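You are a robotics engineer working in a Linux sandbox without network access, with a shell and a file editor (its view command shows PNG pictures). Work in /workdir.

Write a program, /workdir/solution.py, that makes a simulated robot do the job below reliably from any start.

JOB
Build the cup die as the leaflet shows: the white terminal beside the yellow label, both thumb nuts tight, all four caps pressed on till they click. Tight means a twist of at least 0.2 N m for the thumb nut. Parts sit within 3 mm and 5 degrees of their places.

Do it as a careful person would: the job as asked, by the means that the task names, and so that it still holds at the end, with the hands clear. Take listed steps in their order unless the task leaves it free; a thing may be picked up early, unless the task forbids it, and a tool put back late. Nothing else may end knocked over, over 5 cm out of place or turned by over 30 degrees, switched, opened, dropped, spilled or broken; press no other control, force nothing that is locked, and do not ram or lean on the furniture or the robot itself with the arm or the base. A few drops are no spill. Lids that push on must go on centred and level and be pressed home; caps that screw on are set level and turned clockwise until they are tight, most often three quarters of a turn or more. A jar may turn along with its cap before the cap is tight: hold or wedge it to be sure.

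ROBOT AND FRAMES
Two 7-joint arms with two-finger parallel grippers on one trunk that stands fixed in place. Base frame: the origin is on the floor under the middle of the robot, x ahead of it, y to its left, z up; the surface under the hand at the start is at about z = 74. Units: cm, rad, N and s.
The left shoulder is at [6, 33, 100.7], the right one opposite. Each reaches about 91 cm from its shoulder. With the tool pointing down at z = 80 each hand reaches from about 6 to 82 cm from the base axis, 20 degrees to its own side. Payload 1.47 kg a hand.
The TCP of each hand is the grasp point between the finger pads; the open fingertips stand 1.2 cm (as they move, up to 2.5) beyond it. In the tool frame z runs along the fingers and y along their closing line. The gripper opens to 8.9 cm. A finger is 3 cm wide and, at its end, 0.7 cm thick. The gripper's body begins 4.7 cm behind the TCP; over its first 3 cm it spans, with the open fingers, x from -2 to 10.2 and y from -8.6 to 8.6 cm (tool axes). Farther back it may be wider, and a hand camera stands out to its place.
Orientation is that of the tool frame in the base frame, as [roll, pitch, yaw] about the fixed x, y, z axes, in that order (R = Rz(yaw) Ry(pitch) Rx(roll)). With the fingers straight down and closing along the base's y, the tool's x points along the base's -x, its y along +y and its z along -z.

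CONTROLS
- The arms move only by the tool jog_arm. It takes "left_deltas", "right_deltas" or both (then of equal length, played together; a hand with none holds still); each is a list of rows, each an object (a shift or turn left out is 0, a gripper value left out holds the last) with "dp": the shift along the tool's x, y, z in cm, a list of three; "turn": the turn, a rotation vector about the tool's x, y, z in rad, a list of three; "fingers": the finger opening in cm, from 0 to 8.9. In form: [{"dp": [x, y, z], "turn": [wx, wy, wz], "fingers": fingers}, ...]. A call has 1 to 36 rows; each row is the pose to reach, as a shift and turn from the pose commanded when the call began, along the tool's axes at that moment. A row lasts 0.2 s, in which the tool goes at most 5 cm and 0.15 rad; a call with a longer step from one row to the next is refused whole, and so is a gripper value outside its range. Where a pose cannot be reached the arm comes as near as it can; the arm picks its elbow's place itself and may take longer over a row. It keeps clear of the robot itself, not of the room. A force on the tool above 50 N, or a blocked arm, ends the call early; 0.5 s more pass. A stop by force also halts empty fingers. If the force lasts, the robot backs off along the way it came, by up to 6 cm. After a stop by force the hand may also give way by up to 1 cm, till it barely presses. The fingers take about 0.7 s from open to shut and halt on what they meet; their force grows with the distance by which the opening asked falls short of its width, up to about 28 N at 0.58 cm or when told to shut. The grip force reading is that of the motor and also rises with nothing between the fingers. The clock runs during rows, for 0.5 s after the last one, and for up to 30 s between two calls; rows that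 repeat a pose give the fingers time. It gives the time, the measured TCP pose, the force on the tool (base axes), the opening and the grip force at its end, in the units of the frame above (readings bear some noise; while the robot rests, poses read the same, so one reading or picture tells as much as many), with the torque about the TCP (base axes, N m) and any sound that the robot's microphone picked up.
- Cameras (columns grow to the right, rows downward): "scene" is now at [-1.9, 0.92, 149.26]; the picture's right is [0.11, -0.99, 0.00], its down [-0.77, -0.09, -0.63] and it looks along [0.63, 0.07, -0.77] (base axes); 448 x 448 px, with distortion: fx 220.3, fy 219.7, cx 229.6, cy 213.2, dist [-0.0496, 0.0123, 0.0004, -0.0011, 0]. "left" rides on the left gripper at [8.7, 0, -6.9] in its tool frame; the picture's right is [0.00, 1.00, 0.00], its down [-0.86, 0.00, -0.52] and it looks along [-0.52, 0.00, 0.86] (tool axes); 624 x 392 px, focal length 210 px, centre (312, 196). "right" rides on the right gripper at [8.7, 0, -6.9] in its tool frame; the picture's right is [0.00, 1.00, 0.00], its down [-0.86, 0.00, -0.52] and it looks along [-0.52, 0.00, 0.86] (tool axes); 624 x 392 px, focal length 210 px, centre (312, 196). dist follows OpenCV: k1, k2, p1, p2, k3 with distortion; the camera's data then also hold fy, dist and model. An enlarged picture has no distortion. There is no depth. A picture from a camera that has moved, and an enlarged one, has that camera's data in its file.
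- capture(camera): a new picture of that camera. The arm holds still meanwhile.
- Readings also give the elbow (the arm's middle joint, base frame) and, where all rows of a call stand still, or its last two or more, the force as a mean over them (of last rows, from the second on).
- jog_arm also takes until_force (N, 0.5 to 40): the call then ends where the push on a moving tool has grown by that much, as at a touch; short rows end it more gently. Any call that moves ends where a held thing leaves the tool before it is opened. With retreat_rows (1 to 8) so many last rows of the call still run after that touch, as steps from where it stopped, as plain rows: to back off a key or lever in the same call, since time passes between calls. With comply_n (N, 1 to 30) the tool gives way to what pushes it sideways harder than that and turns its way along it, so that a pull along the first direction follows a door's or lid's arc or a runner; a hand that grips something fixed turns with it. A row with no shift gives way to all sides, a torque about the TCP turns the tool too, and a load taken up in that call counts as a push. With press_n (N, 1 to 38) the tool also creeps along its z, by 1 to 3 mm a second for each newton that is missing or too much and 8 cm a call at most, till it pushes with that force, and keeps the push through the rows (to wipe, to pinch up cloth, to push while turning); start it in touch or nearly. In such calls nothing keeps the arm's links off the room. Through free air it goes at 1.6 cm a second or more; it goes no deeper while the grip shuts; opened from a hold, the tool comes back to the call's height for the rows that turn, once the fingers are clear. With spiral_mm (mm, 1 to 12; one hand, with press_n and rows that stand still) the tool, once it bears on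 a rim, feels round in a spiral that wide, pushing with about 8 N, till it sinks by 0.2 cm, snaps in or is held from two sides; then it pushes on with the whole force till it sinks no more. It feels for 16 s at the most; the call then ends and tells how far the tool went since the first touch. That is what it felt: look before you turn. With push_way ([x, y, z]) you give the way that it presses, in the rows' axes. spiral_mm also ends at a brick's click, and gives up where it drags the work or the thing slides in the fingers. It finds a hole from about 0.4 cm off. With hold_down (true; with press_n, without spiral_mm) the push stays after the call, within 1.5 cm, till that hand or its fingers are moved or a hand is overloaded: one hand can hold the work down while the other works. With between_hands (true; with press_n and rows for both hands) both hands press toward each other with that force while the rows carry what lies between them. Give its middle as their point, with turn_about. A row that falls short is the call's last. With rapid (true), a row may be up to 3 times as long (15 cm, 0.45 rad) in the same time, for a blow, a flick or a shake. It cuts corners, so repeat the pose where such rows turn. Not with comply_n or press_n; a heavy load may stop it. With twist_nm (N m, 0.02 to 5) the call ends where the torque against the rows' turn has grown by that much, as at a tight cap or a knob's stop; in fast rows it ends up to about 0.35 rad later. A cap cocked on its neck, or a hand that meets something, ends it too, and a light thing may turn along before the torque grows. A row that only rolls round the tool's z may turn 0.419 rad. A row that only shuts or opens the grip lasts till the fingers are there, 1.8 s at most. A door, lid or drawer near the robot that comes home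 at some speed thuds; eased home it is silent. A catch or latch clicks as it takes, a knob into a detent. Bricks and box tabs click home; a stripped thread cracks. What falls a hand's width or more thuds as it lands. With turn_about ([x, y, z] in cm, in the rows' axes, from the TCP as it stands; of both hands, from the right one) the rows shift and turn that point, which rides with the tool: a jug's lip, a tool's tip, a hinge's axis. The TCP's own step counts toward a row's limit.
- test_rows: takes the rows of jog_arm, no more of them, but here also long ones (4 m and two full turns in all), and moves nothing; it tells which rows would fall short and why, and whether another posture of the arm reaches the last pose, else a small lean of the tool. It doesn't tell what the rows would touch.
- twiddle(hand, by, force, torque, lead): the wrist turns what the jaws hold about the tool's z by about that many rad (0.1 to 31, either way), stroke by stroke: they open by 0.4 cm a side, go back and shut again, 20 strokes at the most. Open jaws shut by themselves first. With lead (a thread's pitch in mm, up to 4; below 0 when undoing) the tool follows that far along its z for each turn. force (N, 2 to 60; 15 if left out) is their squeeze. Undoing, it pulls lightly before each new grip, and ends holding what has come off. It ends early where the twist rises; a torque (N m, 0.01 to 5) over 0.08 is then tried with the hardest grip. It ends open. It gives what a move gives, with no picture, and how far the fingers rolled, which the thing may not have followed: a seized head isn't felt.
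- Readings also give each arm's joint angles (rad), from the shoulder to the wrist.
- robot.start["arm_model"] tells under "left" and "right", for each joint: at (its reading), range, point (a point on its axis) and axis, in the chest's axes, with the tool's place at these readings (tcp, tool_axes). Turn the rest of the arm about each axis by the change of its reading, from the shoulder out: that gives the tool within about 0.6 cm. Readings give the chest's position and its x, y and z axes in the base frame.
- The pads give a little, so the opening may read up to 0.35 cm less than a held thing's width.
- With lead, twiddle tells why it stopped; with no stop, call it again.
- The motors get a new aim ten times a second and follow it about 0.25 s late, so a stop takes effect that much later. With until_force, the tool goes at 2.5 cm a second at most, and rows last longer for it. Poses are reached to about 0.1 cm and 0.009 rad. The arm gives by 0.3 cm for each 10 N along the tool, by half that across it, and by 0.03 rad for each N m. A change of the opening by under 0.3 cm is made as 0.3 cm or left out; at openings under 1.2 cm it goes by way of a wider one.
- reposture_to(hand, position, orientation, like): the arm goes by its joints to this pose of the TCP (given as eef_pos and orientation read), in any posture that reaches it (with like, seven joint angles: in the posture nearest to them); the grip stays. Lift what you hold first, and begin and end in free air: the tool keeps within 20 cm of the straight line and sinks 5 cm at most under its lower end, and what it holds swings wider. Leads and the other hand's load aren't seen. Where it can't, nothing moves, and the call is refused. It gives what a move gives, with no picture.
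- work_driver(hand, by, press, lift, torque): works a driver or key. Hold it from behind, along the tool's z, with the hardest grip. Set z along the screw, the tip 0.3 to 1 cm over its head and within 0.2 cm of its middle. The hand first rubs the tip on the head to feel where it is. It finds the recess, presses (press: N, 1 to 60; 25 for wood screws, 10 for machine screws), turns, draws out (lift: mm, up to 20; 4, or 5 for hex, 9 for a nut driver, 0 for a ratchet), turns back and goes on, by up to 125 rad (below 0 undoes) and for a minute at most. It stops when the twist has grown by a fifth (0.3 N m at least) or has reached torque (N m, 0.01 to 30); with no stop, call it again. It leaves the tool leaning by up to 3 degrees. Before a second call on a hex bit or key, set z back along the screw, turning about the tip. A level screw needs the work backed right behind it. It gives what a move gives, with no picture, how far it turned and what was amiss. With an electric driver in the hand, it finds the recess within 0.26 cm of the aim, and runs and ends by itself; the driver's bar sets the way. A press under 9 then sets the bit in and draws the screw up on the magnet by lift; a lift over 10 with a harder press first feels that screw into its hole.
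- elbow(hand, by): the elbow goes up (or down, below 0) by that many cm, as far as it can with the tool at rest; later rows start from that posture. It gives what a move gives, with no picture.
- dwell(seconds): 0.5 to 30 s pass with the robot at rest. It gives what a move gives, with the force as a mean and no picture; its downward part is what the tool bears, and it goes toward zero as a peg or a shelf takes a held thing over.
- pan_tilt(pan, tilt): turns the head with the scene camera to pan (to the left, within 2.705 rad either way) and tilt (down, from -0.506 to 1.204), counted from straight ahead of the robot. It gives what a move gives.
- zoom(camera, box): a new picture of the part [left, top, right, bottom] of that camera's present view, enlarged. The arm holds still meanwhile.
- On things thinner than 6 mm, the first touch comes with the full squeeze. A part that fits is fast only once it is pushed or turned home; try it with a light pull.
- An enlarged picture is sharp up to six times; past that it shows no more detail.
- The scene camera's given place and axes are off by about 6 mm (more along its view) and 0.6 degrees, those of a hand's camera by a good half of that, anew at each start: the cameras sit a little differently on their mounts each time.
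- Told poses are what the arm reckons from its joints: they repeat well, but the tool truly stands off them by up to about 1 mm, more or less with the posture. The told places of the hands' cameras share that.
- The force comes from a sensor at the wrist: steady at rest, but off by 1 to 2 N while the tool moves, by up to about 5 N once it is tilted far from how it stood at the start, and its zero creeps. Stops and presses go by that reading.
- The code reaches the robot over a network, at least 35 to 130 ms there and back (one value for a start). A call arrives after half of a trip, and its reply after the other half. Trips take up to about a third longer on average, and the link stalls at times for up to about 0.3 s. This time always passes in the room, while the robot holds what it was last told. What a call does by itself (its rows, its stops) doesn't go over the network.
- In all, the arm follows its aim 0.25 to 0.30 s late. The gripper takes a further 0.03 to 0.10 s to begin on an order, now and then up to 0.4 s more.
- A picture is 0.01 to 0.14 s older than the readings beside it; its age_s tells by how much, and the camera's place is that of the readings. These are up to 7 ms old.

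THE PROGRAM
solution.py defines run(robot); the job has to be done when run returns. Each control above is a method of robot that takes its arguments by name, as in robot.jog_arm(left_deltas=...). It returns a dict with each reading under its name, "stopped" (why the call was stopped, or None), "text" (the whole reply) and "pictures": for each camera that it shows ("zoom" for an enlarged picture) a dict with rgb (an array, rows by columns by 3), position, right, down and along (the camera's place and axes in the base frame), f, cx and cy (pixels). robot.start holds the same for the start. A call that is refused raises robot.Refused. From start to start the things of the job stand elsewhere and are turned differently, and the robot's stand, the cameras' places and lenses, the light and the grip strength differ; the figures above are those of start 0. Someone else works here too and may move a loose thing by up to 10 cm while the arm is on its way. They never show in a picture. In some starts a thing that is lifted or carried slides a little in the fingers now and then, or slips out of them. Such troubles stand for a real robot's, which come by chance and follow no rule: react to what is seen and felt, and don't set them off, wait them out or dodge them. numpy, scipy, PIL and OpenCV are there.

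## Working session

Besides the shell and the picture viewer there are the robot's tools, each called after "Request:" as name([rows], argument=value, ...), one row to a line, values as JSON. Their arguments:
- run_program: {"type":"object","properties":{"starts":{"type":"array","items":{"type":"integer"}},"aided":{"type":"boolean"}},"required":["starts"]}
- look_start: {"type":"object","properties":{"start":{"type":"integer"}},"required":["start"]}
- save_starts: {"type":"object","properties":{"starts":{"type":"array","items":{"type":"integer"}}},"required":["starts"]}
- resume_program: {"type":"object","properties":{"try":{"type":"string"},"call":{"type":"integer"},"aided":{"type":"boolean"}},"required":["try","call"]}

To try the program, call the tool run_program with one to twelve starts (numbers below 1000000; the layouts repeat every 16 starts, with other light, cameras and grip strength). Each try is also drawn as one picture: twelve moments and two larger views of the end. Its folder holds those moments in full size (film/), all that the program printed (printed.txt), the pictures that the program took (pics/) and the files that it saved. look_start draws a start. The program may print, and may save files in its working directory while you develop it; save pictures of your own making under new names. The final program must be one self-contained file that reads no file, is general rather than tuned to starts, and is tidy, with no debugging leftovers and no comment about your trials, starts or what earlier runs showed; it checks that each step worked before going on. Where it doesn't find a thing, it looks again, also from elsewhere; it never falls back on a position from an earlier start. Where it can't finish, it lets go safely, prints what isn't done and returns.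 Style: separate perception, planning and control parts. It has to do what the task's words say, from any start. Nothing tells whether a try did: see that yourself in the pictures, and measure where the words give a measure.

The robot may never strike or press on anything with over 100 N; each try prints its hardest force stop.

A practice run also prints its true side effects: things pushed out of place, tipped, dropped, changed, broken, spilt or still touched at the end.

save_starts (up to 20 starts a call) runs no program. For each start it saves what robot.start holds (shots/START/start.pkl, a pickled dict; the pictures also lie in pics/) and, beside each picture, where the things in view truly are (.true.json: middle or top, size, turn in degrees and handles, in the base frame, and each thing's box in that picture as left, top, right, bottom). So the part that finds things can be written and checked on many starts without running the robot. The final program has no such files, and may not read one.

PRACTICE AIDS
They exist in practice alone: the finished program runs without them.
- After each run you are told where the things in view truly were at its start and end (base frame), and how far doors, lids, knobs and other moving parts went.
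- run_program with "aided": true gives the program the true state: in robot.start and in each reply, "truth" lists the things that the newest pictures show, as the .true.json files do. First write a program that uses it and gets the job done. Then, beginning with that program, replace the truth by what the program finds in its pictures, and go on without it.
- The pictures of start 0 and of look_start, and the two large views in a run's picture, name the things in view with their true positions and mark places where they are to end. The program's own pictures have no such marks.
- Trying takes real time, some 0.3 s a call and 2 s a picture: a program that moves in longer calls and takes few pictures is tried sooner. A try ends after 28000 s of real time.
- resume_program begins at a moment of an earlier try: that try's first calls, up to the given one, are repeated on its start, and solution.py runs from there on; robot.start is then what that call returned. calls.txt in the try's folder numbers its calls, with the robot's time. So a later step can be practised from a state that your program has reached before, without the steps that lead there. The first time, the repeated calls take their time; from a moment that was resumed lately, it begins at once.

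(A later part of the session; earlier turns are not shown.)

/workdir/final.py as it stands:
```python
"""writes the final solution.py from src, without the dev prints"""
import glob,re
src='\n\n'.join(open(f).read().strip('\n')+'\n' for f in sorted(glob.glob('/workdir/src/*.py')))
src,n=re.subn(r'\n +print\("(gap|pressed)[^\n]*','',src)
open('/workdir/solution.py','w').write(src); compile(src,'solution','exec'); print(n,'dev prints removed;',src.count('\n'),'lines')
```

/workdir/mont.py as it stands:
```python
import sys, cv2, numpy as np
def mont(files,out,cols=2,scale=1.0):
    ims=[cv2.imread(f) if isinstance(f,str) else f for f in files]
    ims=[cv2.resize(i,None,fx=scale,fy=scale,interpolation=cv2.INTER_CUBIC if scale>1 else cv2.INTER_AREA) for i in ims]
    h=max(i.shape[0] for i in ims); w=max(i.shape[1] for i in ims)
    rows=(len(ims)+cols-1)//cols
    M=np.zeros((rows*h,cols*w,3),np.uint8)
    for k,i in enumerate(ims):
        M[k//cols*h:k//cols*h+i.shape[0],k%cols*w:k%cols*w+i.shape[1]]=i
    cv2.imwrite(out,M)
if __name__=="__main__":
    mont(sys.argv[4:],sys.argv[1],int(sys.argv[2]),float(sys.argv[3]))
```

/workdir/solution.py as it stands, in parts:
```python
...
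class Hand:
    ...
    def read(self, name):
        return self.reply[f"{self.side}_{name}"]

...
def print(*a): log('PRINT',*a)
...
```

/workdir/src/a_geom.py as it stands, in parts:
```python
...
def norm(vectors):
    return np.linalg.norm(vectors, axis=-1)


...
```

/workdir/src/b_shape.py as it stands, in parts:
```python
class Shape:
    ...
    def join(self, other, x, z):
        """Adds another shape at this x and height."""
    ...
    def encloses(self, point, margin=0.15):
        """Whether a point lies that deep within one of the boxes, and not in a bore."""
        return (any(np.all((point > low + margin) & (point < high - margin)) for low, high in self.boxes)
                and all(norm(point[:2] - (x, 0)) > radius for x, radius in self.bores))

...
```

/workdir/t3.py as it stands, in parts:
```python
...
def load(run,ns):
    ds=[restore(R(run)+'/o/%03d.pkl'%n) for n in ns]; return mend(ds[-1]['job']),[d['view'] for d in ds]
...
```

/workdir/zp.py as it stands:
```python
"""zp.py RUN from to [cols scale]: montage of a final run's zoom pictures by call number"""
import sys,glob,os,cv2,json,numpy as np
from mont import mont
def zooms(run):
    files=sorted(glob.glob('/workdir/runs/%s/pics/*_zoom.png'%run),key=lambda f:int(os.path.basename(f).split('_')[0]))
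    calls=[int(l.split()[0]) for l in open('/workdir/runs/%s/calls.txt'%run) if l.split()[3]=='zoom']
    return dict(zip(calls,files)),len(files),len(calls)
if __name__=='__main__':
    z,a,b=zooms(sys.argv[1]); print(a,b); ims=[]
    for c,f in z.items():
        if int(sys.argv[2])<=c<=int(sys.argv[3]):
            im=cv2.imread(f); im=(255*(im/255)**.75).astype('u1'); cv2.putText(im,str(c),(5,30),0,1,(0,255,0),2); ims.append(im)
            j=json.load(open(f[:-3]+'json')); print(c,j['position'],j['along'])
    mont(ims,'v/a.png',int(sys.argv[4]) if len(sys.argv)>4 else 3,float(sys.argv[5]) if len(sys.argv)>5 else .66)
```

```bash
cd /workdir && python final.py && awk 'length>120' solution.py | wc -l && python -m pyflakes solution.py 2>&1 | head; grep -n "print(" solution.py; sed -n 1,40p solution.py; rm -rf runs/034_*/o/*.pkl; df -h /workdir | tail -1
```

```text
2 dev prints removed; 2237 lines
0
python3.13: No module named pyflakes
1807:                print(f"looking: {mishap}")
2214:                print(f"{name}: {mishap}")
2233:        print("Not done: " + ", ".join(missing) if missing else "The cup die is built.")
"""Builds the cup die from its twenty loose parts, in the order of the leaflet.

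Perception matches edge models of the parts to the hand cameras' pictures, planning picks
grasps and paths over a height map of what was seen, and control moves the hands by feel.
Lengths are in cm, angles in rad and forces in N. A pose is a 4 x 4 matrix.
"""

from dataclasses import dataclass, field, replace
from functools import cached_property, lru_cache

import cv2
import numpy as np
from scipy.optimize import linprog
from scipy.spatial.transform import Rotation

# ======================================================================================
# Geometry
# ======================================================================================

X, Y, Z = np.eye(3)
DEG = np.pi / 180


def pose(position=(0, 0, 0), turn=(0, 0, 0)):
    """Pose(s) from position(s) and rotation vector(s)."""
    position, turn = np.broadcast_arrays(np.asarray(position, float), np.asarray(turn, float))
    out = np.zeros(position.shape[:-1] + (4, 4))
    matrices = Rotation.from_rotvec(turn.reshape(-1, 3).copy()).as_matrix()
    out[..., :3, :3] = matrices.reshape(position.shape + (3,))
    out[..., :3, 3] = position
    out[..., 3, 3] = 1
    return out


def pose_from_axes(position, axes):
    return pose(position, Rotation.from_matrix(np.transpose(axes)).as_rotvec())


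def spin(axis, angle):
    return pose(turn=np.multiply.outer(angle, axis))
/dev/vda        252G   21G   61G  26% /
```

```bash
cd /workdir && cat > lint.py <<'E'
import ast,builtins,re,collections
src=open('/workdir/solution.py').read(); tree=ast.parse(src)
stored={n.id for n in ast.walk(tree) if isinstance(n,ast.Name) and isinstance(n.ctx,ast.Store)}|{n.name for n in ast.walk(tree) if isinstance(n,(ast.FunctionDef,ast.ClassDef,ast.ExceptHandler)) and n.name}|{n.arg for n in ast.walk(tree) if isinstance(n,ast.arg)}|{(a.asname or a.name) for n in ast.walk(tree) if isinstance(n,(ast.Import,ast.ImportFrom)) for a in n.names}
print('undefined',{n.id for n in ast.walk(tree) if isinstance(n,ast.Name) and isinstance(n.ctx,ast.Load)}-stored-set(dir(builtins)))
words=collections.Counter(re.findall(r'\w+',src))
print('unused',[n.name for n in ast.walk(tree) if isinstance(n,(ast.FunctionDef,ast.ClassDef)) and words[n.name]<2],[w for w in stored if words[w]<2])
E
python lint.py
```

```text
undefined set()
unused [] []
```

Request:
run_program(starts=[112,113,114,115,116,117,118,119])

```text
start 112: the program ran to its end; ended at 1573 s after 564 calls; force stops 0; side effects: none; picture: runs/037_start112/film.png
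truly, at the start (base frame, cm): insulating plate middle [40.0, 31.1, 75.1], turned -17.0 degrees; heater plate middle [59.4, 36.0, 75.8], turned -90.0 degrees; cavity block middle [68.7, 46.0, 76.3], turned 79.0 degrees; punch plate middle [74.5, 8.0, 75.8], turned -90.0 degrees; ejector plug middle [43.1, -7.2, 75.0], turned 165.0 degrees; cup punch middle [64.8, 22.4, 78.7], turned 134.0 degrees; draw ring middle [65.5, 3.5, 75.7], turned -90.0 degrees; guide pillar middle [73.5, -14.5, 80.7], turned -90.0 degrees; rubber spring middle [66.0, -13.5, 77.5], turned -90.0 degrees; ejector plug middle [49.5, -17.0, 76.2], turned -90.0 degrees; cup punch middle [65.5, 11.5, 78.7], turned -90.0 degrees; draw ring middle [65.5, -4.7, 75.7], turned -90.0 degrees; guide pillar middle [73.5, -21.5, 80.7], turned -90.0 degrees; rubber spring middle [75.9, -26.3, 77.5], turned -176.0 degrees; thumb nut middle [49.5, -22.5, 76.0], turned 90.0 degrees; punch cap middle [60.0, -9.6, 76.0], turned 60.0 degrees
truly, at the end (base frame, cm): insulating plate middle [53.4, 8.0, 77.2], turned -90.0 degrees; heater plate middle [52.8, 8.1, 78.2], turned -90.0 degrees; cavity block middle [53.4, 8.1, 79.9], turned 89.0 degrees; punch plate middle [53.4, 8.1, 85.0], turned 89.0 degrees; ejector plug middle [53.4, 11.0, 78.6], turned 149.0 degrees; cup punch middle [53.4, 5.3, 83.1], turned 70.0 degrees; draw ring middle [53.4, 11.1, 81.5], turned -91.0 degrees; rubber spring middle [53.5, 20.5, 82.1], turned -46.0 degrees; ejector plug middle [53.3, 5.2, 78.6], turned -91.0 degrees; cup punch middle [53.5, 11.0, 83.1], turned -152.0 degrees; draw ring middle [53.4, 5.3, 81.5], turned -151.0 degrees; guide pillar middle [53.3, -4.3, 82.3], turned -73.0 degrees; rubber spring middle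 [53.3, -4.3, 82.1], turned 168.0 degrees; thumb nut middle [53.4, 16.0, 81.8], turned 103.0 degrees; punch cap middle [53.5, 11.0, 86.5], turned 134.0 degrees; pillar cap middle [53.5, 20.5, 87.4], turned 89.0 degrees
heater plate: the heater plate doesn't go in
The cup die is built.

start 113: the program ran to its end; ended at 1764 s after 641 calls; force stops 0; side effects: none; picture: runs/037_start113/film.png
truly, at the start (base frame, cm): insulating plate middle [52.2, 28.0, 75.6], turned 101.0 degrees; heater plate middle [66.6, 34.8, 75.8], turned 90.0 degrees; cavity block middle [78.1, 26.0, 76.3], turned -93.0 degrees; punch plate middle [79.5, -4.9, 75.8], turned -91.0 degrees; ejector plug middle [45.8, -11.2, 75.0], turned 148.0 degrees; cup punch middle [67.1, 16.6, 78.7], turned 25.0 degrees; draw ring middle [70.5, -6.5, 75.7], turned -90.0 degrees; guide pillar middle [78.5, -24.5, 80.7], turned -90.0 degrees; rubber spring middle [71.0, -23.5, 77.5], turned -90.0 degrees; ejector plug middle [54.5, -27.0, 76.2], turned -90.0 degrees; cup punch middle [46.1, -17.6, 77.5], turned 130.0 degrees; draw ring middle [70.5, -14.7, 75.7], turned -90.0 degrees; guide pillar middle [78.5, -31.5, 80.7], turned -90.0 degrees; rubber spring middle [73.5, -40.1, 77.5], turned 128.0 degrees; thumb nut middle [54.5, -32.5, 76.0], turned 90.0 degrees; punch cap middle [62.5, -21.5, 76.0], turned 90.0 degrees
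truly, at the end (base frame, cm): insulating plate middle [58.5, -1.9, 77.2], turned 90.0 degrees; heater plate middle [57.9, -1.9, 78.2], turned -90.0 degrees; cavity block middle [58.5, -1.9, 79.9], turned -90.0 degrees; punch plate middle [58.5, -1.9, 85.0], turned -90.0 degrees; ejector plug middle [58.5, 1.0, 78.6], turned 152.0 degrees; cup punch middle [58.5, 1.1, 83.1], turned -35.0 degrees; draw ring middle [58.5, 1.0, 81.5], turned -89.0 degrees; guide pillar middle [58.5, 10.5, 82.3], turned -75.0 degrees; rubber spring middle [58.5, 10.5, 82.1], turned -45.0 degrees; ejector plug middle [58.5, -4.8, 78.6], turned -97.0 degrees; cup punch middle [58.6, -4.7, 83.1], turned 116.0 degrees; draw ring middle [58.6, -4.7, 81.5], turned -45.0 degrees; guide pillar middle [58.5, -14.3, 82.3], turned -71.0 degrees; rubber spring middle [58.6, -14.3, 82.1], turned -172.0 degrees; thumb nut middle [58.5, 6.0, 81.8], turned 61.0 degrees; punch cap middle [58.5, 1.1, 86.5], turned 106.0 degrees
insulating plate: the left hand didn't get to its goal (stopped in row 8 (left hand): the held thing left the tool; the commanded pose is now the measured one)
punch plate: the right hand didn't get to its goal (stopped in row 8 (right hand): the held thing left the tool; the commanded pose is now the measured one)
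left pillar cap: the right hand didn't get to its goal (stopped in row 8 (right hand): the held thing left the tool; the commanded pose is now the measured one)
The cup die is built.

start 114: the program ran to its end; ended at 1697 s after 579 calls; force stops 0; side effects: none; picture: runs/037_start114/film.png
truly, at the start (base frame, cm): insulating plate middle [37.9, 34.8, 74.4], turned 103.0 degrees; heater plate middle [56.4, 44.1, 75.8], turned -116.0 degrees; cavity block middle [68.7, 44.5, 76.3], turned -82.0 degrees; punch plate middle [74.5, 8.0, 75.8], turned -90.0 degrees; ejector plug middle [42.6, 0.9, 75.0], turned -12.0 degrees; cup punch middle [56.8, 26.8, 78.7], turned -173.0 degrees; draw ring middle [65.5, 3.5, 75.7], turned -90.0 degrees; guide pillar middle [73.5, -14.5, 80.7], turned -90.0 degrees; rubber spring middle [66.0, -13.5, 77.5], turned -90.0 degrees; ejector plug middle [49.5, -17.0, 76.2], turned -90.0 degrees; cup punch middle [40.0, 12.8, 77.5], turned 74.0 degrees; draw ring middle [65.5, -4.7, 75.7], turned -90.0 degrees; guide pillar middle [73.5, -21.5, 80.7], turned -90.0 degrees; rubber spring middle [75.3, -26.1, 77.5], turned 172.0 degrees; thumb nut middle [49.5, -22.5, 76.0], turned 90.0 degrees; punch cap middle [57.5, -11.5, 76.0], turned 90.0 degrees
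truly, at the end (base frame, cm): insulating plate middle [53.6, 8.0, 77.2], turned 90.0 degrees; heater plate middle [53.0, 8.1, 78.2], turned -90.0 degrees; cavity block middle [53.6, 8.1, 79.9], turned -90.0 degrees; punch plate middle [53.6, 8.0, 85.0], turned -90.0 degrees; ejector plug middle [53.6, 10.9, 78.6], turned -42.0 degrees; cup punch middle [53.6, 5.2, 83.1], turned 95.0 degrees; draw ring middle [53.7, 11.0, 81.5], turned -138.0 degrees; guide pillar middle [53.6, 20.4, 82.3], turned -60.0 degrees; rubber spring middle [53.6, 20.4, 82.1], turned -46.0 degrees; ejector plug middle [53.6, 5.1, 78.6], turned -60.0 degrees; cup punch middle [53.7, 11.0, 83.1], turned 105.0 degrees; draw ring middle [53.6, 5.2, 81.5], turned -135.0 degrees; guide pillar middle [53.6, -4.4, 82.3], turned -73.0 degrees; rubber spring middle [53.6, -4.4, 82.1], turned 156.0 degrees; thumb nut middle [53.6, 15.9, 81.8], turned 104.0 degrees; punch cap middle [53.7, 11.0, 86.5], turned 74.0 degrees
heater plate: the left hand didn't get to its goal (stopped in row 5 (left hand): the held thing left the tool; the commanded pose is now the measured one)
left draw ring: the left hand didn't get to its goal (stopped in row 8 (left hand): the held thing left the tool; the commanded pose is now the measured one)
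The cup die is built.

start 115: the program ran to its end; ended at 1416 s after 526 calls; force stops 0; side effects: none; picture: runs/037_start115/film.png
truly, at the start (base frame, cm): insulating plate middle [46.1, 24.2, 75.6], turned 67.0 degrees; heater plate middle [62.6, 35.5, 75.8], turned -97.0 degrees; cavity block middle [72.9, 23.4, 76.3], turned 81.0 degrees; punch plate middle [74.5, -2.0, 75.8], turned -90.0 degrees; ejector plug middle [49.5, -21.5, 76.2], turned -90.0 degrees; cup punch middle [65.5, 9.0, 78.7], turned -90.0 degrees; draw ring middle [65.5, -6.5, 75.7], turned -90.0 degrees; guide pillar middle [73.5, -24.5, 80.7], turned -90.0 degrees; rubber spring middle [66.0, -23.5, 77.5], turned -90.0 degrees; ejector plug middle [49.5, -27.0, 76.2], turned -90.0 degrees; cup punch middle [41.5, 2.0, 77.5], turned 175.0 degrees; draw ring middle [35.6, -6.6, 74.5], turned -164.0 degrees; guide pillar middle [73.5, -31.5, 80.7], turned -90.0 degrees; rubber spring middle [81.6, -35.5, 75.5], turned 94.0 degrees; thumb nut middle [49.5, -32.5, 76.0], turned 90.0 degrees; punch cap middle [55.1, -20.1, 76.0], turned 63.0 degrees
truly, at the end (base frame, cm): insulating plate middle [53.6, -2.0, 77.2], turned 90.0 degrees; heater plate middle [52.9, -2.0, 78.2], turned -90.0 degrees; cavity block middle [53.6, -2.0, 79.9], turned -90.0 degrees; punch plate middle [53.6, -2.0, 85.0], turned -90.0 degrees; ejector plug middle [53.5, 1.0, 78.6], turned -92.0 degrees; cup punch middle [53.6, -4.8, 83.1], turned -150.0 degrees; draw ring middle [53.7, 0.9, 81.5], turned -75.0 degrees; guide pillar middle [53.6, 10.5, 82.3], turned -75.0 degrees; rubber spring middle [53.5, 10.4, 82.1], turned -46.0 degrees; ejector plug middle [53.5,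 -4.9, 78.6], turned -90.0 degrees; cup punch middle [53.7, 0.9, 83.1], turned -156.0 degrees; draw ring middle [53.7, -4.8, 81.5], turned -149.0 degrees; guide pillar middle [53.5, -14.4, 82.3], turned -75.0 degrees; rubber spring middle [53.6, -14.3, 82.1], turned 0.0 degrees; thumb nut middle [53.5, 5.9, 81.8], turned 104.0 degrees; punch cap middle [53.7, 0.9, 86.5], turned 62.0 degrees
The cup die is built.

start 116: the program ran to its end; ended at 1662 s after 605 calls; force stops 0; side effects: none; picture: runs/037_start116/film.png
truly, at the start (base frame, cm): insulating plate middle [43.5, 31.3, 75.3], turned 45.0 degrees; heater plate middle [59.4, 31.0, 75.8], turned -90.0 degrees; cavity block middle [74.5, 37.5, 76.3], turned -51.0 degrees; punch plate middle [74.5, 3.0, 75.8], turned -90.0 degrees; ejector plug middle [40.0, -14.3, 75.0], turned -62.0 degrees; cup punch middle [41.2, 2.8, 77.5], turned -88.0 degrees; draw ring middle [65.5, -1.5, 75.7], turned -90.0 degrees; guide pillar middle [73.5, -19.5, 80.7], turned -90.0 degrees; rubber spring middle [66.0, -18.5, 77.5], turned -90.0 degrees; ejector plug middle [49.5, -22.0, 76.2], turned -90.0 degrees; cup punch middle [40.2, 9.8, 77.5], turned 169.0 degrees; draw ring middle [65.5, -9.7, 75.7], turned -90.0 degrees; guide pillar middle [73.5, -26.5, 80.7], turned -90.0 degrees; rubber spring middle [79.6, -33.8, 76.3], turned -2.0 degrees; thumb nut middle [49.5, -27.5, 76.0], turned 90.0 degrees; punch cap middle [59.7, -15.2, 76.0], turned -20.0 degrees
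truly, at the end (base frame, cm): insulating plate middle [53.6, 3.0, 77.2], turned 90.0 degrees; heater plate middle [53.0, 3.0, 78.2], turned -90.0 degrees; cavity block middle [53.6, 3.0, 79.9], turned 90.0 degrees; punch plate middle [53.6, 3.0, 85.0], turned -90.0 degrees; ejector plug middle [53.6, 5.9, 78.6], turned -62.0 degrees; cup punch middle [53.7, 6.0, 83.1], turned -71.0 degrees; draw ring middle [53.7, 6.0, 81.5], turned -75.0 degrees; guide pillar middle [53.6, 15.4, 82.3], turned -74.0 degrees; rubber spring middle [53.6, 15.4, 82.1], turned -45.0 degrees; ejector plug middle [53.6, 0.1, 78.6], turned -91.0 degrees; cup punch middle [53.7, 0.2, 83.1], turned 180.0 degrees; draw ring middle [53.7, 0.1, 81.5], turned -61.0 degrees; guide pillar middle [53.5, -9.4, 82.3], turned -90.0 degrees; rubber spring middle [53.5, -9.4, 82.1], turned 44.0 degrees; thumb nut middle [53.6, 10.9, 81.8], turned 90.0 degrees; punch cap middle [53.7, 6.0, 86.5], turned 51.0 degrees
insulating plate: the left hand didn't get to its goal (stopped in row 9 (left hand): the held thing left the tool; the commanded pose is now the measured one)
The cup die is built.

start 117: the program ran to its end; ended at 1742 s after 623 calls; force stops 0; side effects: none; picture: runs/037_start117/film.png
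truly, at the start (base frame, cm): insulating plate middle [38.3, 15.0, 74.4], turned 98.0 degrees; heater plate middle [59.4, 21.0, 75.8], turned -90.0 degrees; cavity block middle [75.1, 28.0, 76.3], turned 71.0 degrees; punch plate middle [74.5, -7.0, 75.8], turned -90.0 degrees; ejector plug middle [53.4, -26.2, 76.2], turned -3.0 degrees; cup punch middle [65.5, 4.0, 78.7], turned -90.0 degrees; draw ring middle [65.5, -11.5, 75.7], turned -90.0 degrees; guide pillar middle [73.5, -29.5, 80.7], turned -90.0 degrees; rubber spring middle [42.6, -20.0, 76.3], turned -96.0 degrees; ejector plug middle [49.5, -32.0, 76.2], turned -90.0 degrees; cup punch middle [41.2, -13.1, 77.5], turned 93.0 degrees; draw ring middle [65.5, -19.7, 75.7], turned -90.0 degrees; guide pillar middle [73.5, -36.5, 80.7], turned -90.0 degrees; rubber spring middle [79.9, -39.5, 76.3], turned 143.0 degrees; thumb nut middle [49.5, -37.5, 76.0], turned 90.0 degrees; punch cap middle [61.1, -24.8, 76.0], turned -5.0 degrees
truly, at the end (base frame, cm): insulating plate middle [53.5, -6.8, 77.2], turned 90.0 degrees; heater plate middle [52.9, -6.9, 78.2], turned -90.0 degrees; cavity block middle [53.5, -6.9, 79.9], turned -91.0 degrees; punch plate middle [53.5, -6.8, 85.0], turned -90.0 degrees; ejector plug middle [53.5, -4.0, 78.6], turned -4.0 degrees; cup punch middle [53.6, -4.0, 83.1], turned -46.0 degrees; draw ring middle [53.7, -4.0, 81.5], turned -91.0 degrees; guide pillar middle [53.6, 5.5, 82.3], turned -75.0 degrees; rubber spring middle [53.6, 5.5, 82.1], turned -79.0 degrees; ejector plug middle [53.5, -9.8, 78.6], turned -32.0 degrees; cup punch middle [53.6, -9.8, 83.1], turned 122.0 degrees; draw ring middle [53.6, -9.8, 81.5], turned -46.0 degrees; guide pillar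 middle [53.4, -19.3, 82.3], turned -76.0 degrees; rubber spring middle [53.5, -19.3, 82.1], turned -158.0 degrees; thumb nut middle [53.5, 1.0, 81.8], turned 81.0 degrees; punch cap middle [53.6, -4.0, 86.5], turned 113.0 degrees
heater plate: the heater plate doesn't go in
left thumb nut: the thumb nut isn't where it was
The cup die is built.

start 118: the program ran to its end; ended at 1443 s after 529 calls; force stops 0; side effects: none; picture: runs/037_start118/film.png
truly, at the start (base frame, cm): insulating plate middle [43.8, 36.1, 75.3], turned -117.0 degrees; heater plate middle [59.4, 31.0, 75.8], turned -90.0 degrees; cavity block middle [75.2, 38.5, 76.3], turned -162.0 degrees; punch plate middle [74.5, 3.0, 75.8], turned -90.0 degrees; ejector plug middle [42.7, 2.8, 75.0], turned 161.0 degrees; cup punch middle [63.7, 16.0, 78.7], turned -67.0 degrees; draw ring middle [30.6, 10.5, 74.5], turned -77.0 degrees; guide pillar middle [73.5, -19.5, 80.7], turned -90.0 degrees; rubber spring middle [66.0, -18.5, 77.5], turned -90.0 degrees; ejector plug middle [49.5, -22.0, 76.2], turned -90.0 degrees; cup punch middle [65.5, 6.5, 78.7], turned -90.0 degrees; draw ring middle [65.5, -9.7, 75.7], turned -90.0 degrees; guide pillar middle [73.5, -26.5, 80.7], turned -90.0 degrees; rubber spring middle [77.5, -31.7, 77.5], turned 95.0 degrees; thumb nut middle [49.5, -27.5, 76.0], turned 90.0 degrees; punch cap middle [57.5, -16.5, 76.0], turned 90.0 degrees
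truly, at the end (base frame, cm): insulating plate middle [53.6, 3.0, 77.2], turned -90.0 degrees; heater plate middle [52.9, 3.0, 78.2], turned -90.0 degrees; cavity block middle [53.6, 2.9, 79.9], turned -90.0 degrees; punch plate middle [53.6, 2.9, 85.0], turned -90.0 degrees; ejector plug middle [53.5, 5.9, 78.6], turned 131.0 degrees; cup punch middle [53.7, 0.0, 83.1], turned -128.0 degrees; draw ring middle [53.7, 0.1, 81.5], turned -77.0 degrees; guide pillar middle [53.5, 15.4, 82.3], turned -74.0 degrees; rubber spring middle [53.6, 15.4, 82.1], turned -45.0 degrees; ejector plug middle [53.5, 0.1, 78.6], turned -75.0 degrees; cup punch middle [53.7, 5.8, 83.1], turned -134.0 degrees; draw ring middle [53.6, 5.8, 81.5], turned -61.0 degrees; guide pillar middle [53.5, -9.4, 82.3], turned -89.0 degrees; rubber spring middle [53.6, -9.4, 82.1], turned 170.0 degrees; thumb nut middle [53.5, 10.9, 81.8], turned 113.0 degrees; punch cap middle [53.7, 5.8, 86.5], turned 120.0 degrees
The cup die is built.

start 119: the program ran to its end; ended at 1598 s after 581 calls; force stops 0; side effects: none; picture: runs/037_start119/film.png
truly, at the start (base frame, cm): insulating plate middle [45.6, 26.9, 75.5], turned -67.0 degrees; heater plate middle [59.4, 26.0, 75.8], turned -90.0 degrees; cavity block middle [77.3, 31.6, 76.3], turned -35.0 degrees; punch plate middle [74.5, -2.0, 75.8], turned -90.0 degrees; ejector plug middle [40.5, -0.8, 75.0], turned -8.0 degrees; cup punch middle [65.5, 12.4, 78.7], turned 107.0 degrees; draw ring middle [65.5, -6.5, 75.7], turned -90.0 degrees; guide pillar middle [73.5, -24.5, 80.7], turned -90.0 degrees; rubber spring middle [66.0, -23.5, 77.5], turned -90.0 degrees; ejector plug middle [49.5, -27.0, 76.2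], turned -90.0 degrees; cup punch middle [65.5, 1.5, 78.7], turned -90.0 degrees; draw ring middle [65.5, -14.7, 75.7], turned -90.0 degrees; guide pillar middle [73.5, -31.5, 80.7], turned -90.0 degrees; rubber spring middle [74.3, -35.7, 77.5], turned -2.0 degrees; thumb nut middle [49.5, -32.5, 76.0], turned 90.0 degrees; punch cap middle [60.2, -19.6, 76.0], turned 41.0 degrees
truly, at the end (base frame, cm): insulating plate middle [53.5, -1.9, 77.2], turned -90.0 degrees; heater plate middle [52.9, -2.0, 78.2], turned -90.0 degrees; cavity block middle [53.6, -2.0, 79.9], turned 90.0 degrees; punch plate middle [53.5, -2.0, 85.0], turned -90.0 degrees; ejector plug middle [53.6, 0.9, 78.6], turned -24.0 degrees; cup punch middle [53.6, -5.0, 83.1], turned 47.0 degrees; draw ring middle [53.7, 0.8, 81.5], turned -90.0 degrees; rubber spring middle [53.5, 10.5, 82.1], turned -45.0 degrees; ejector plug middle [53.5, -4.9, 78.6], turned -85.0 degrees; cup punch middle [53.6, 0.8, 83.1], turned -46.0 degrees; draw ring middle [53.6, -5.0, 81.5], turned -45.0 degrees; guide pillar middle [53.6, -14.4, 82.3], turned -75.0 degrees; rubber spring middle [53.6, -14.3, 82.1], turned 13.0 degrees; thumb nut middle [53.5, 5.9, 81.8], turned 105.0 degrees; punch cap middle [53.6, 0.8, 86.5], turned 42.0 degrees; pillar cap middle [53.5, 10.4, 87.4], turned 90.0 degrees
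insulating plate: the right hand didn't get to its goal (stopped in row 9 (right hand): the held thing left the tool; the commanded pose is now the measured one)
right thumb nut: the right hand didn't get to its goal (stopped in row 6 (right hand): the held thing left the tool; the commanded pose is now the measured one)
The cup die is built.
```

```bash
cd /workdir && grep -l "doesn't go in" runs/0{26,27,28,31,32,37}_*/{printed,log}.txt 2>/dev/null | xargs grep -H "doesn't go in" | cut -c1-160; sed -n 60,135p runs/037_start112/calls.txt | cut -c1-170; ls runs/037_start112 runs/037_start112/film
```

```text
runs/026_start49/log.txt:=== MISHAP left guide pillar: the guide pillar doesn't go in (checkpoint 448, real 2940s)
runs/026_start49/log.txt:PRINT left guide pillar: the guide pillar doesn't go in
runs/026_start51/log.txt:=== MISHAP left rubber spring: the rubber spring doesn't go in (checkpoint 506, real 2661s)
runs/026_start51/log.txt:PRINT left rubber spring: the rubber spring doesn't go in
runs/026_start63/log.txt:=== MISHAP left guide pillar: the guide pillar doesn't go in (checkpoint 337, real 2166s)
runs/026_start63/log.txt:PRINT left guide pillar: the guide pillar doesn't go in
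runs/031_start106/log.txt:=== MISHAP right guide pillar: the guide pillar doesn't go in (checkpoint 572, real 3133s)
runs/031_start106/log.txt:PRINT right guide pillar: the guide pillar doesn't go in
runs/031_start109/log.txt:=== MISHAP cavity block: the cavity block doesn't go in (checkpoint 278, real 1733s)
runs/031_start109/log.txt:PRINT cavity block: the cavity block doesn't go in
runs/037_start112/printed.txt:heater plate: the heater plate doesn't go in
runs/037_start117/printed.txt:heater plate: the heater plate doesn't go in
60 147.1 s zoom
61 153.7 s jog_arm
62 153.8 s zoom
63 156.6 s jog_arm
64 156.7 s zoom
65 159.3 s jog_arm
66 163.9 s jog_arm
67 166.1 s jog_arm
68 170.7 s jog_arm
69 173.6 s jog_arm
70 178.2 s jog_arm
71 185.8 s jog_arm
72 186.9 s jog_arm
73 189.1 s jog_arm
74 189.1 s zoom
75 193.0 s jog_arm
76 195.6 s reposture_to
77 201.2 s jog_arm
78 201.2 s zoom
79 203.1 s jog_arm
80 203.1 s zoom
81 204.6 s jog_arm
82 206.0 s jog_arm
83 207.6 s jog_arm
84 207.6 s zoom
85 213.6 s jog_arm
86 213.7 s zoom
87 216.6 s jog_arm
88 216.6 s zoom
89 222.1 s jog_arm
90 226.6 s jog_arm
91 228.8 s jog_arm
92 233.4 s jog_arm
93 235.1 s jog_arm
94 239.7 s jog_arm
95 241.1 s jog_arm
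96 245.7 s jog_arm
97 246.9 s jog_arm
98 253.6 s jog_arm
99 254.9 s jog_arm
100 256.3 s jog_arm
101 263.6 s jog_arm
102 265.9 s jog_arm
103 267.0 s jog_arm
104 272.4 s jog_arm
105 273.6 s jog_arm
106 273.7 s zoom
107 277.3 s jog_arm
108 277.3 s zoom
109 280.9 s jog_arm
110 281.0 s zoom
111 284.4 s jog_arm
112 284.4 s zoom
113 288.0 s jog_arm
114 288.1 s zoom
115 302.4 s jog_arm
116 302.4 s zoom
117 304.3 s jog_arm
118 304.4 s zoom
119 305.8 s jog_arm
120 307.2 s jog_arm
121 308.9 s jog_arm
122 309.0 s zoom
123 313.4 s jog_arm
124 313.4 s zoom
125 316.3 s jog_arm
126 316.4 s zoom
127 322.0 s jog_arm
128 326.6 s jog_arm
129 332.5 s jog_arm
130 333.4 s jog_arm
131 335.4 s jog_arm
132 335.5 s zoom
133 341.0 s jog_arm
134 341.0 s zoom
135 343.0 s jog_arm
runs/037_start112:
calls.txt
film
film.png
pics
printed.txt
solution.py

runs/037_start112/film:
00_0s.png
01_39s.png
02_85s.png
03_140s.png
04_206s.png
05_302s.png
06_425s.png
07_677s.png
08_992s.png
09_1167s.png
10_1365s.png
11_1573s.png
```

View /workdir/runs/037_start113/film.png

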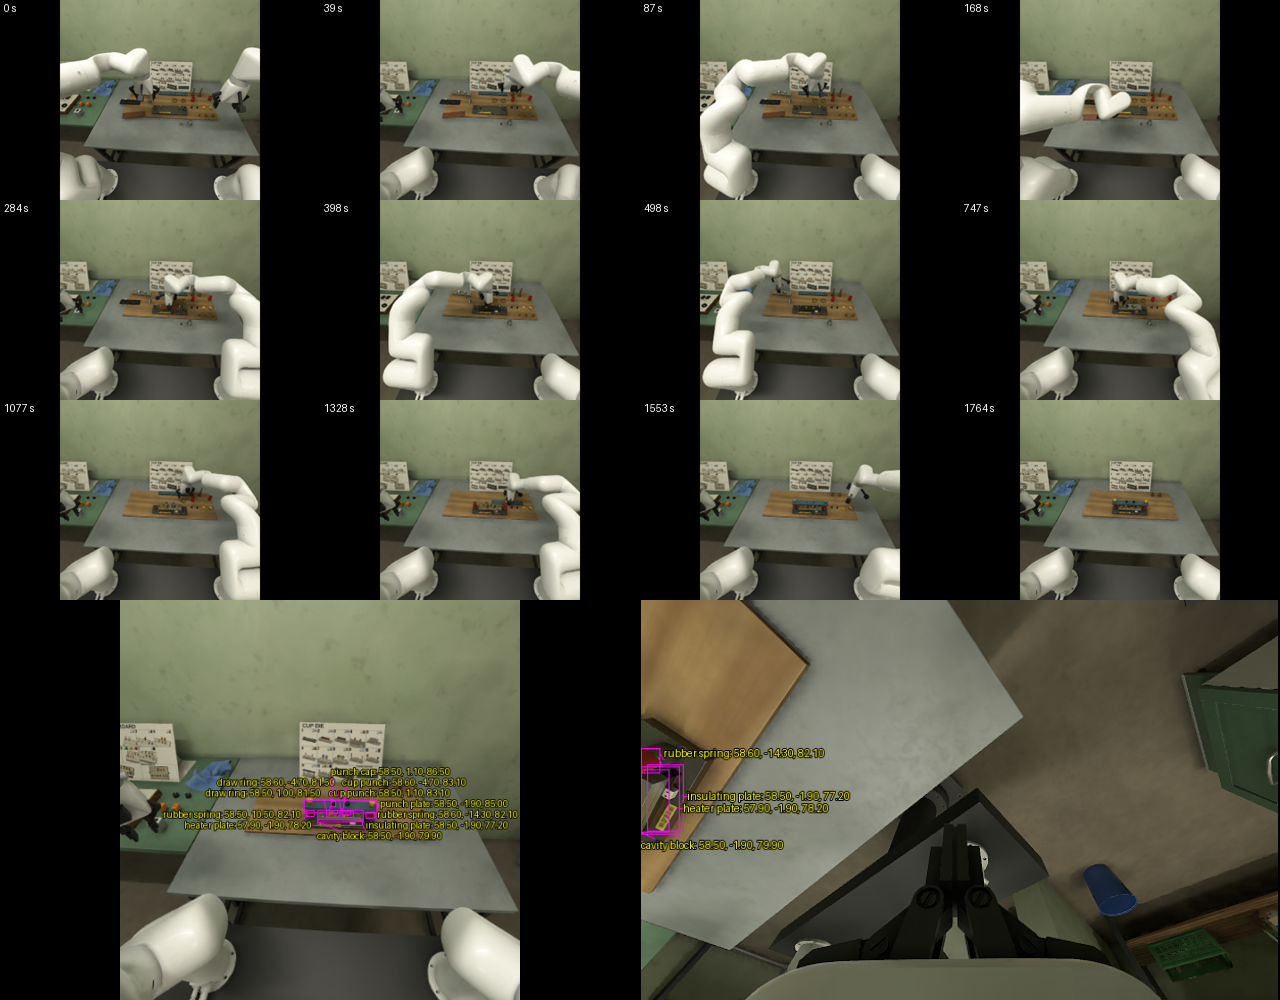

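```bash
cd /workdir && python zp.py 037_start112 78 126 4 0.6 | cut -c1-150; cp v/a.png v/b.png; sed -n 55,112p runs/037_start117/calls.txt | awk '{printf "%s:%s:%s ", $1,$2,substr($4,1,1)}'
```

```text
168 168
78 [60.22, 24.63, 89.69] [-0.0066, 0.5228, -0.8524]
80 [59.96, 24.66, 86.19] [0.0051, 0.516, -0.8565]
84 [59.97, 24.76, 84.9] [0.0007, 0.508, -0.8613]
86 [61.88, -3.52, 94.13] [0.006, 0.5173, -0.8558]
88 [53.65, -3.31, 92.68] [-0.0039, 0.5134, -0.8581]
106 [21.32, 1.74, 108.93] [0.5797, 0.1411, -0.8025]
108 [38.74, 10.29, 109.79] [0.0099, 0.0242, -0.9997]
110 [43.66, 0.71, 113.33] [-0.2782, 0.2313, -0.9322]
112 [36.04, 5.22, 106.98] [-0.0959, -0.042, -0.9945]
114 [39.22, 22.59, 109.01] [-0.057, -0.5905, -0.805]
116 [42.78, -1.98, 88.43] [-0.2593, 0.449, -0.8551]
118 [42.82, -2.05, 85.05] [-0.2516, 0.4493, -0.8573]
122 [42.71, -2.09, 83.51] [-0.2478, 0.4512, -0.8574]
124 [44.95, -1.4, 94.27] [0.0024, 0.5123, -0.8588]
126 [53.24, -1.61, 92.51] [0.0112, 0.5206, -0.8537]
55:143.7:j 56:143.8:z 57:145.4:j 58:146.9:j 59:148.8:j 60:148.8:z 61:154.3:j 62:154.4:z 63:157.3:j 64:157.4:z 65:160.4:j 66:165.0:j 67:166.5:j 68:171.2:j 69:172.7:j 70:177.4:j 71:180.3:j 72:184.9:j 73:187.5:j 74:192.1:j 75:193.5:j 76:198.2:j 77:199.7:j 78:204.6:j 79:210.3:j 80:211.9:j 81:213.9:j 82:214.1:z 83:218.1:j 84:220.9:r 85:226.7:j 86:226.8:z 87:228.7:j 88:228.8:z 89:230.3:j 90:231.8:j 91:233.4:j 92:233.5:z 93:239.5:j 94:239.6:z 95:242.6:j 96:242.7:z 97:248.4:j 98:253.0:j 99:254.7:j 100:259.3:j 101:261.2:j 102:265.9:j 103:267.2:j 104:272.1:j 105:273.5:j 106:282.2:j 107:283.5:j 108:285.0:j 109:292.4:j 110:294.9:j 111:296.0:j 112:300.4:j 
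```

View /workdir/v/b.png

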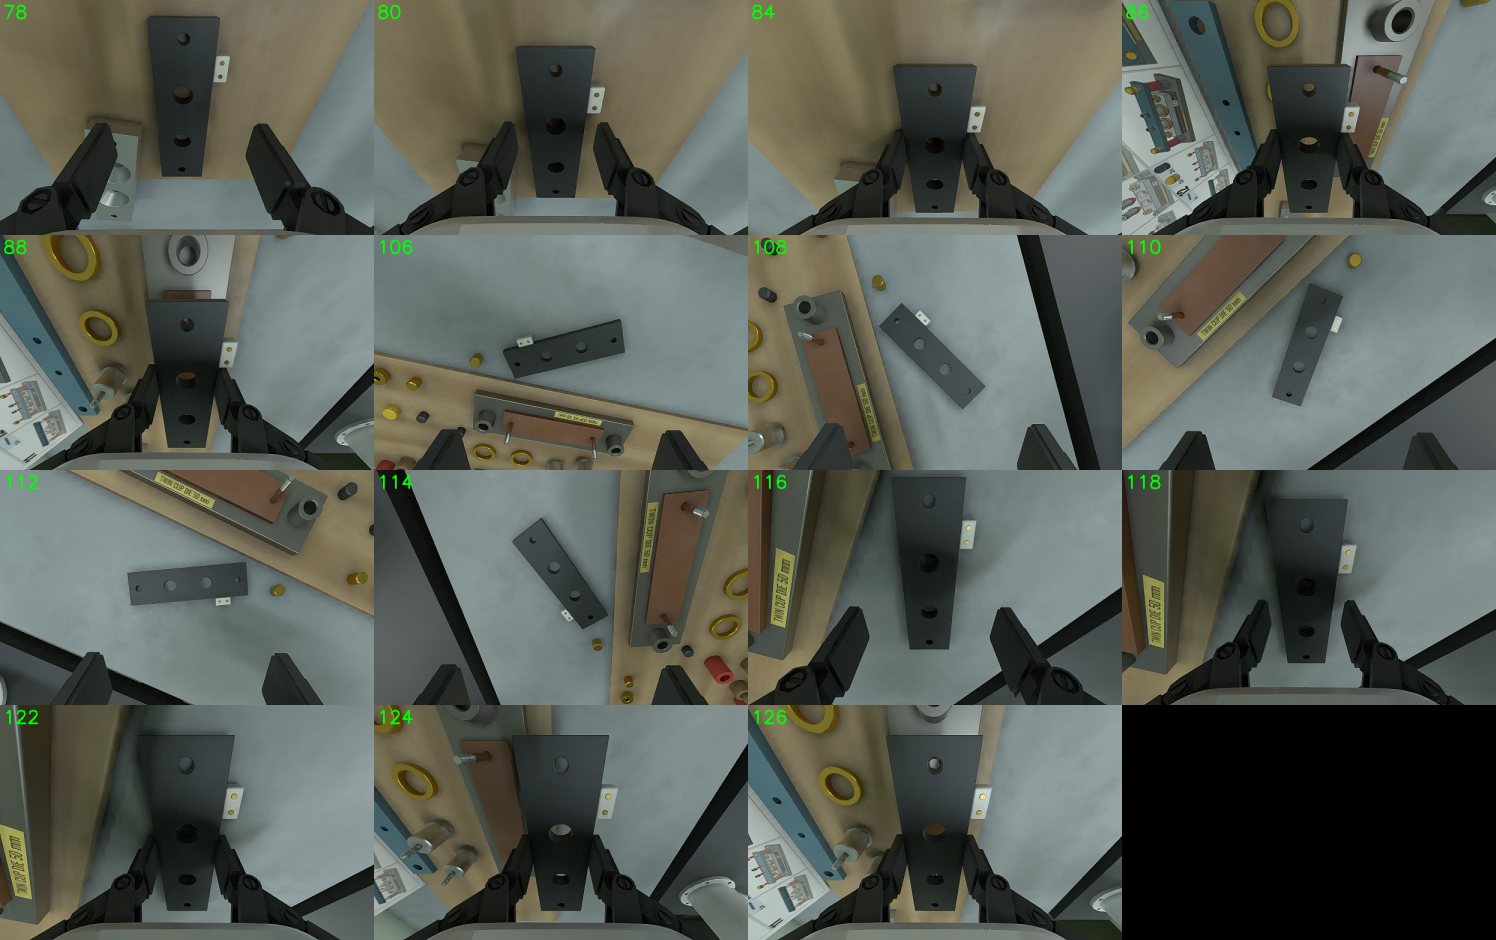

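```bash
cd /workdir && python - <<'E'
import glob,re,itertools
for d in sorted(glob.glob('runs/028_*')+glob.glob('runs/032_*')+glob.glob('runs/037_*')):
    L=[l.split() for l in open(d+'/calls.txt')]
    out=[]
    for k,g in itertools.groupby(L,key=lambda l:l[3]=='jog_arm'):
        g=list(g)
        if k and len(g)>=4 and int(g[0][0])<200: out.append('%s:%d'%(g[0][0],len(g)))
    print(d[5:],len(L),' '.join(out))
E
diff <(cat src_old7/[a-f]*.py) <(cat src/[a-f]*.py) | head -220
```

```text
028_start80 551 65:9 89:7 113:11 137:14 152:11 176:6
028_start81 530 64:4 82:4 103:11 129:13 143:13 171:15
028_start82 555 95:11 121:5 153:10 164:11 188:10 199:11
028_start83 548 64:4 81:7 101:9 111:12 138:10 149:12 176:10
028_start84 661 95:4 112:5 171:10 194:9
028_start85 518 65:7 87:5 107:11 119:11 143:11 155:11 182:12
028_start86 581 64:4 81:4 98:13 112:11 140:11 164:4
028_start87 1221 65:9 89:7 113:11 139:13 153:11 180:8
032_start88 565 64:4 81:4 102:12 129:11 141:12 168:6 189:7
032_start89 527 64:9 86:4 103:5 109:11 133:17 151:12 176:6 197:5
032_start90 583 119:7 141:15 173:11 199:14
032_start91 620 64:4 81:5 103:11 164:12 177:12
032_start92 544 64:7 84:6 103:15 119:12 146:15 162:11 189:8
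032_start93 493 65:4 84:5 108:11 132:17 150:11 176:10
032_start94 80 
032_start95 673 64:4 81:4 90:6 132:12 159:12 172:12 199:10
032_start96 1130 65:4 84:9 106:9 116:11 140:9 150:12 171:4
032_start97 518 64:9 87:4 108:12 135:14 150:12 178:10
032_start98 517 65:7 87:4 104:10 115:11 139:11 151:12 176:6
032_start99 729 64:7 84:5 102:16 119:12 164:10 189:4
037_start112 564 65:9 89:17 127:5 149:10 172:16 189:10
037_start113 641 60:5 99:9 126:4 143:5 149:11 175:20 196:12
037_start114 579 79:11 101:4 139:4 160:10 187:10
037_start115 526 64:4 81:7 101:16 118:12 145:13 159:12 187:8
037_start116 605 60:4 103:10 128:7 152:11 176:14 191:12
037_start117 623 65:17 97:16 134:9 158:13 172:12 197:5
037_start118 529 64:9 86:4 107:11 131:10 142:11 166:14
037_start119 581 61:4 99:5 119:5 141:12 168:16 185:12
240a241,245
>     def encloses(self, point, margin=0.15):
>         """Whether a point lies that deep within one of the boxes, and not in a bore."""
>         return (any(np.all((point > low + margin) & (point < high - margin)) for low, high in self.boxes)
>                 and all(norm(point[:2] - (x, 0)) > radius for x, radius in self.bores))
> 
318a324
>     stale: bool = False             # it has been pushed about; the hands keep off it till it is looked for anew
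338a345,355
> def stances(kind):
>     """Poses in which a plate rests over the origin: right way up, on either end, upside down, on either edge."""
>     low, high = kind.shape.boxes[0]
>     turns = pose(turn=np.pi / 2 * np.array([0 * Y, Y, -Y, 2 * X, X, -X]))
>     return raised(turns @ pose(-(low + high) / 2), np.abs(turns[:, 2, :3]) @ (high - low) / 2)
> 
> 
> def on_end(kind, frame):
>     return not kind.round and abs(frame[2, 0]) > 0.8
> 
> 
371c388,389
< CAVITY = Kind("cavity block", plate(18.8, 5.18, 2.2, (0.46, STUDS)).bore(2.12, 2.2, at=NESTS),
---
> CAVITY = Kind("cavity block",
>               plate(18.8, 5.18, 2.2, (0.46, STUDS)).bore(2.12, 2.2, at=NESTS).bore(0.93, 0, at=NESTS),
510,512c528,533
<         self.rgb = cv2.GaussianBlur(np.asarray(picture["rgb"], np.float32), (0, 0), 0.9)
<         self.size = np.array(self.rgb.shape[1::-1])
<         self.tones = 16 * np.sqrt(self.rgb + 10)
---
>         self.tones = 16 * np.sqrt(cv2.GaussianBlur(np.asarray(picture["rgb"], np.float32), (0, 0), 0.9) + 10)
>         self.size = np.array(self.tones.shape[1::-1])
> 
>     @property
>     def rgb(self):
>         return (self.tones / 16) ** 2 - 10
548d568
<     @cached_property
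550c570
<         """The steepest of the three colours' slopes along the columns and rows, and the level of the grain."""
---
>         """The steepest of the three colours' slopes along the columns and rows."""
552,553c572,576
<         steepest = np.take_along_axis(both, norm(both).argmax(-1)[..., None, None], 2)[:, :, 0]
<         return steepest, max(0.35, float(np.median(norm(steepest))))
---
>         return np.take_along_axis(both, norm(both).argmax(-1)[..., None, None], 2)[:, :, 0]
> 
>     @cached_property
>     def grain(self):
>         return max(0.35, float(np.median(norm(self.slopes()))))
558c581
<         slopes, grain = self.slopes
---
>         slopes = self.slopes()
560c583
<         edges = cv2.Canny(across, down, 250 * grain, 450 * grain, L2gradient=True) > 0
---
>         edges = cv2.Canny(across, down, 250 * self.grain, 450 * self.grain, L2gradient=True) > 0
580c603
<         slope = norm(profile[:, 2:] - profile[:, :-2]) / (2 * self.slopes[1])
---
>         slope = norm(profile[:, 2:] - profile[:, :-2]) / (2 * self.grain)
593c616,620
<         return np.stack([red - green, green - blue, brightness - np.median(brightness)], -1)
---
>         return np.stack([red - green, green - blue, brightness - np.median(brightness)], -1).astype(np.float16)
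> 
>     @cached_property
>     def glare(self):
>         return self.rgb.max(-1) > 235
599c626
<         shades = self.shades[pixels]
---
>         shades = self.shades[pixels].astype(np.float32)
603,604c630
<         glare = colour in ("brass", "steel") and self.rgb[pixels].max(-1, initial=0) > 235
<         return np.maximum(np.exp(-np.sum(beyond ** 2, -1)), glare)
---
>         return np.maximum(np.exp(-np.sum(beyond ** 2, -1)), colour in ("brass", "steel") and self.glare[pixels])
749c775,776
<         turns = spin(Z, around(72)[:36 if kind.reversible else 72])
---
>         faces = stances(kind)[[0, 4] if kind.two_faced else [0, 3, 4, 5]] if tumbled else pose()[None]
>         turns = (spin(Z, around(72)[:36 if kind.reversible else 72])[:, None] @ faces).reshape(-1, 4, 4)
941,944c968,972
<         flat = pose(turn=swing(axis, Z)) @ thing.pose
<         low, high = shape.boxes[0]
<         sole = rotate(flat, grid(*(np.arange(low[i] + 0.1, high[i], 0.25) for i in range(2)), [0]))
<         middle = place(thing.pose, high[2] * Z)
---
>         stance = max(stances(thing.kind), key=lambda stance: stance[2, :3] @ thing.pose[2, :3])
>         block, size = thing.pose @ inverse(stance), np.abs(stance[:3, :3]) @ np.ptp(shape.boxes[0], axis=0)
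>         flat = pose(turn=swing(block[:3, 2], Z)) @ block
>         sole = rotate(flat, grid(*(np.arange(0.1 - side / 2, side / 2, 0.25) for side in size[:2]), [0]))
>         middle = place(block, size[2] * Z)
948c976
<         return pose((*(middle - high[2] * leaning[:3, 2])[:2], height)) @ leaning
---
>         return pose((*(middle - size[2] * leaning[:3, 2])[:2], height)) @ leaning @ stance
969c997,999
<             return other.loose and other.kind.round and gap < 0.9
---
>             if other.kind.round:
>                 return other.loose and gap < 0.9
>             return thing.loose and other.kind.shape.encloses(place(inverse(other.pose), thing.centre))
1017c1047
<             if thing and hints and kind.round:
---
>             if thing and hints and not kind.two_faced:
1041a1072
>         self.things = [thing for thing in self.things if not thing.stale]
1168c1199,1200
<         excess = [2 * (0.85 - elbow), 2 * (elbow - 2.5), 2 * (0.5 - bend), 1.5 * (roll - 2.2)]
---
>         excess = [2 * (0.85 - elbow), 2 * (elbow - 2.5), 2 * (0.5 - bend), 1.5 * (roll - 2.2),
>                   1.5 * (np.abs(swivel) - 1.1)]
```

```bash
cd /workdir && python - <<'E'
import json,numpy as np
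from zp import zooms
for a,b in (('032_start96','037_start112'),('028_start85','037_start117'),('032_start98','037_start114')):
    A,B=[[(c,json.load(open(f[:-3]+'json'))) for c,f in zooms(r)[0].items() if c<100] for r in (a,b)]
    print(a,b)
    for (c,j),(d,k) in list(zip(A,B))[:36]:
        same=np.linalg.norm(np.subtract(j['position'],k['position']))<1.5
        if not same: print('  ',c,np.round(j['position']),np.round(j['along'],2),'|',d,np.round(k['position']),np.round(k['along'],2))
E
```

```text
032_start96 037_start112
   36 [ 58.  13. 110.] [-0.27 -0.23 -0.93] | 36 [ 59.  12. 111.] [-0.27 -0.23 -0.93]
028_start85 037_start117
032_start98 037_start114
   60 [36. 41. 86.] [ 0.06 -0.26 -0.96] | 58 [ 41.  18. 102.] [-0.11  0.65 -0.75]
   62 [45. 15. 96.] [-0.   -0.28 -0.96] | 60 [ 41.  32. 103.] [ 0.01 -0.01 -1.  ]
   64 [53. 15. 95.] [ 0.   -0.28 -0.96] | 62 [ 40.  38. 107.] [-0.12 -0.25 -0.96]
   72 [53. 15. 96.] [ 0.   -0.28 -0.96] | 64 [ 37.  34. 100.] [-0.06 -0.1  -0.99]
   76 [61. 52. 90.] [-0.23 -0.47 -0.85] | 66 [ 48.  18. 100.] [-0.35  0.63 -0.69]
   78 [61. 52. 86.] [-0.23 -0.47 -0.85] | 68 [36. 38. 88.] [ 0.11 -0.5  -0.86]
   82 [61. 52. 85.] [-0.23 -0.46 -0.86] | 70 [35. 38. 84.] [ 0.12 -0.51 -0.85]
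   84 [62. 18. 94.] [ 0.   -0.52 -0.86] | 74 [36. 38. 83.] [ 0.11 -0.51 -0.85]
   86 [53. 17. 92.] [-0.   -0.52 -0.86] | 76 [45. 18. 94.] [ 0.   -0.52 -0.85]
   91 [53. 17. 94.] [-0.   -0.51 -0.86] | 78 [54. 17. 92.] [ 0.   -0.52 -0.85]
```

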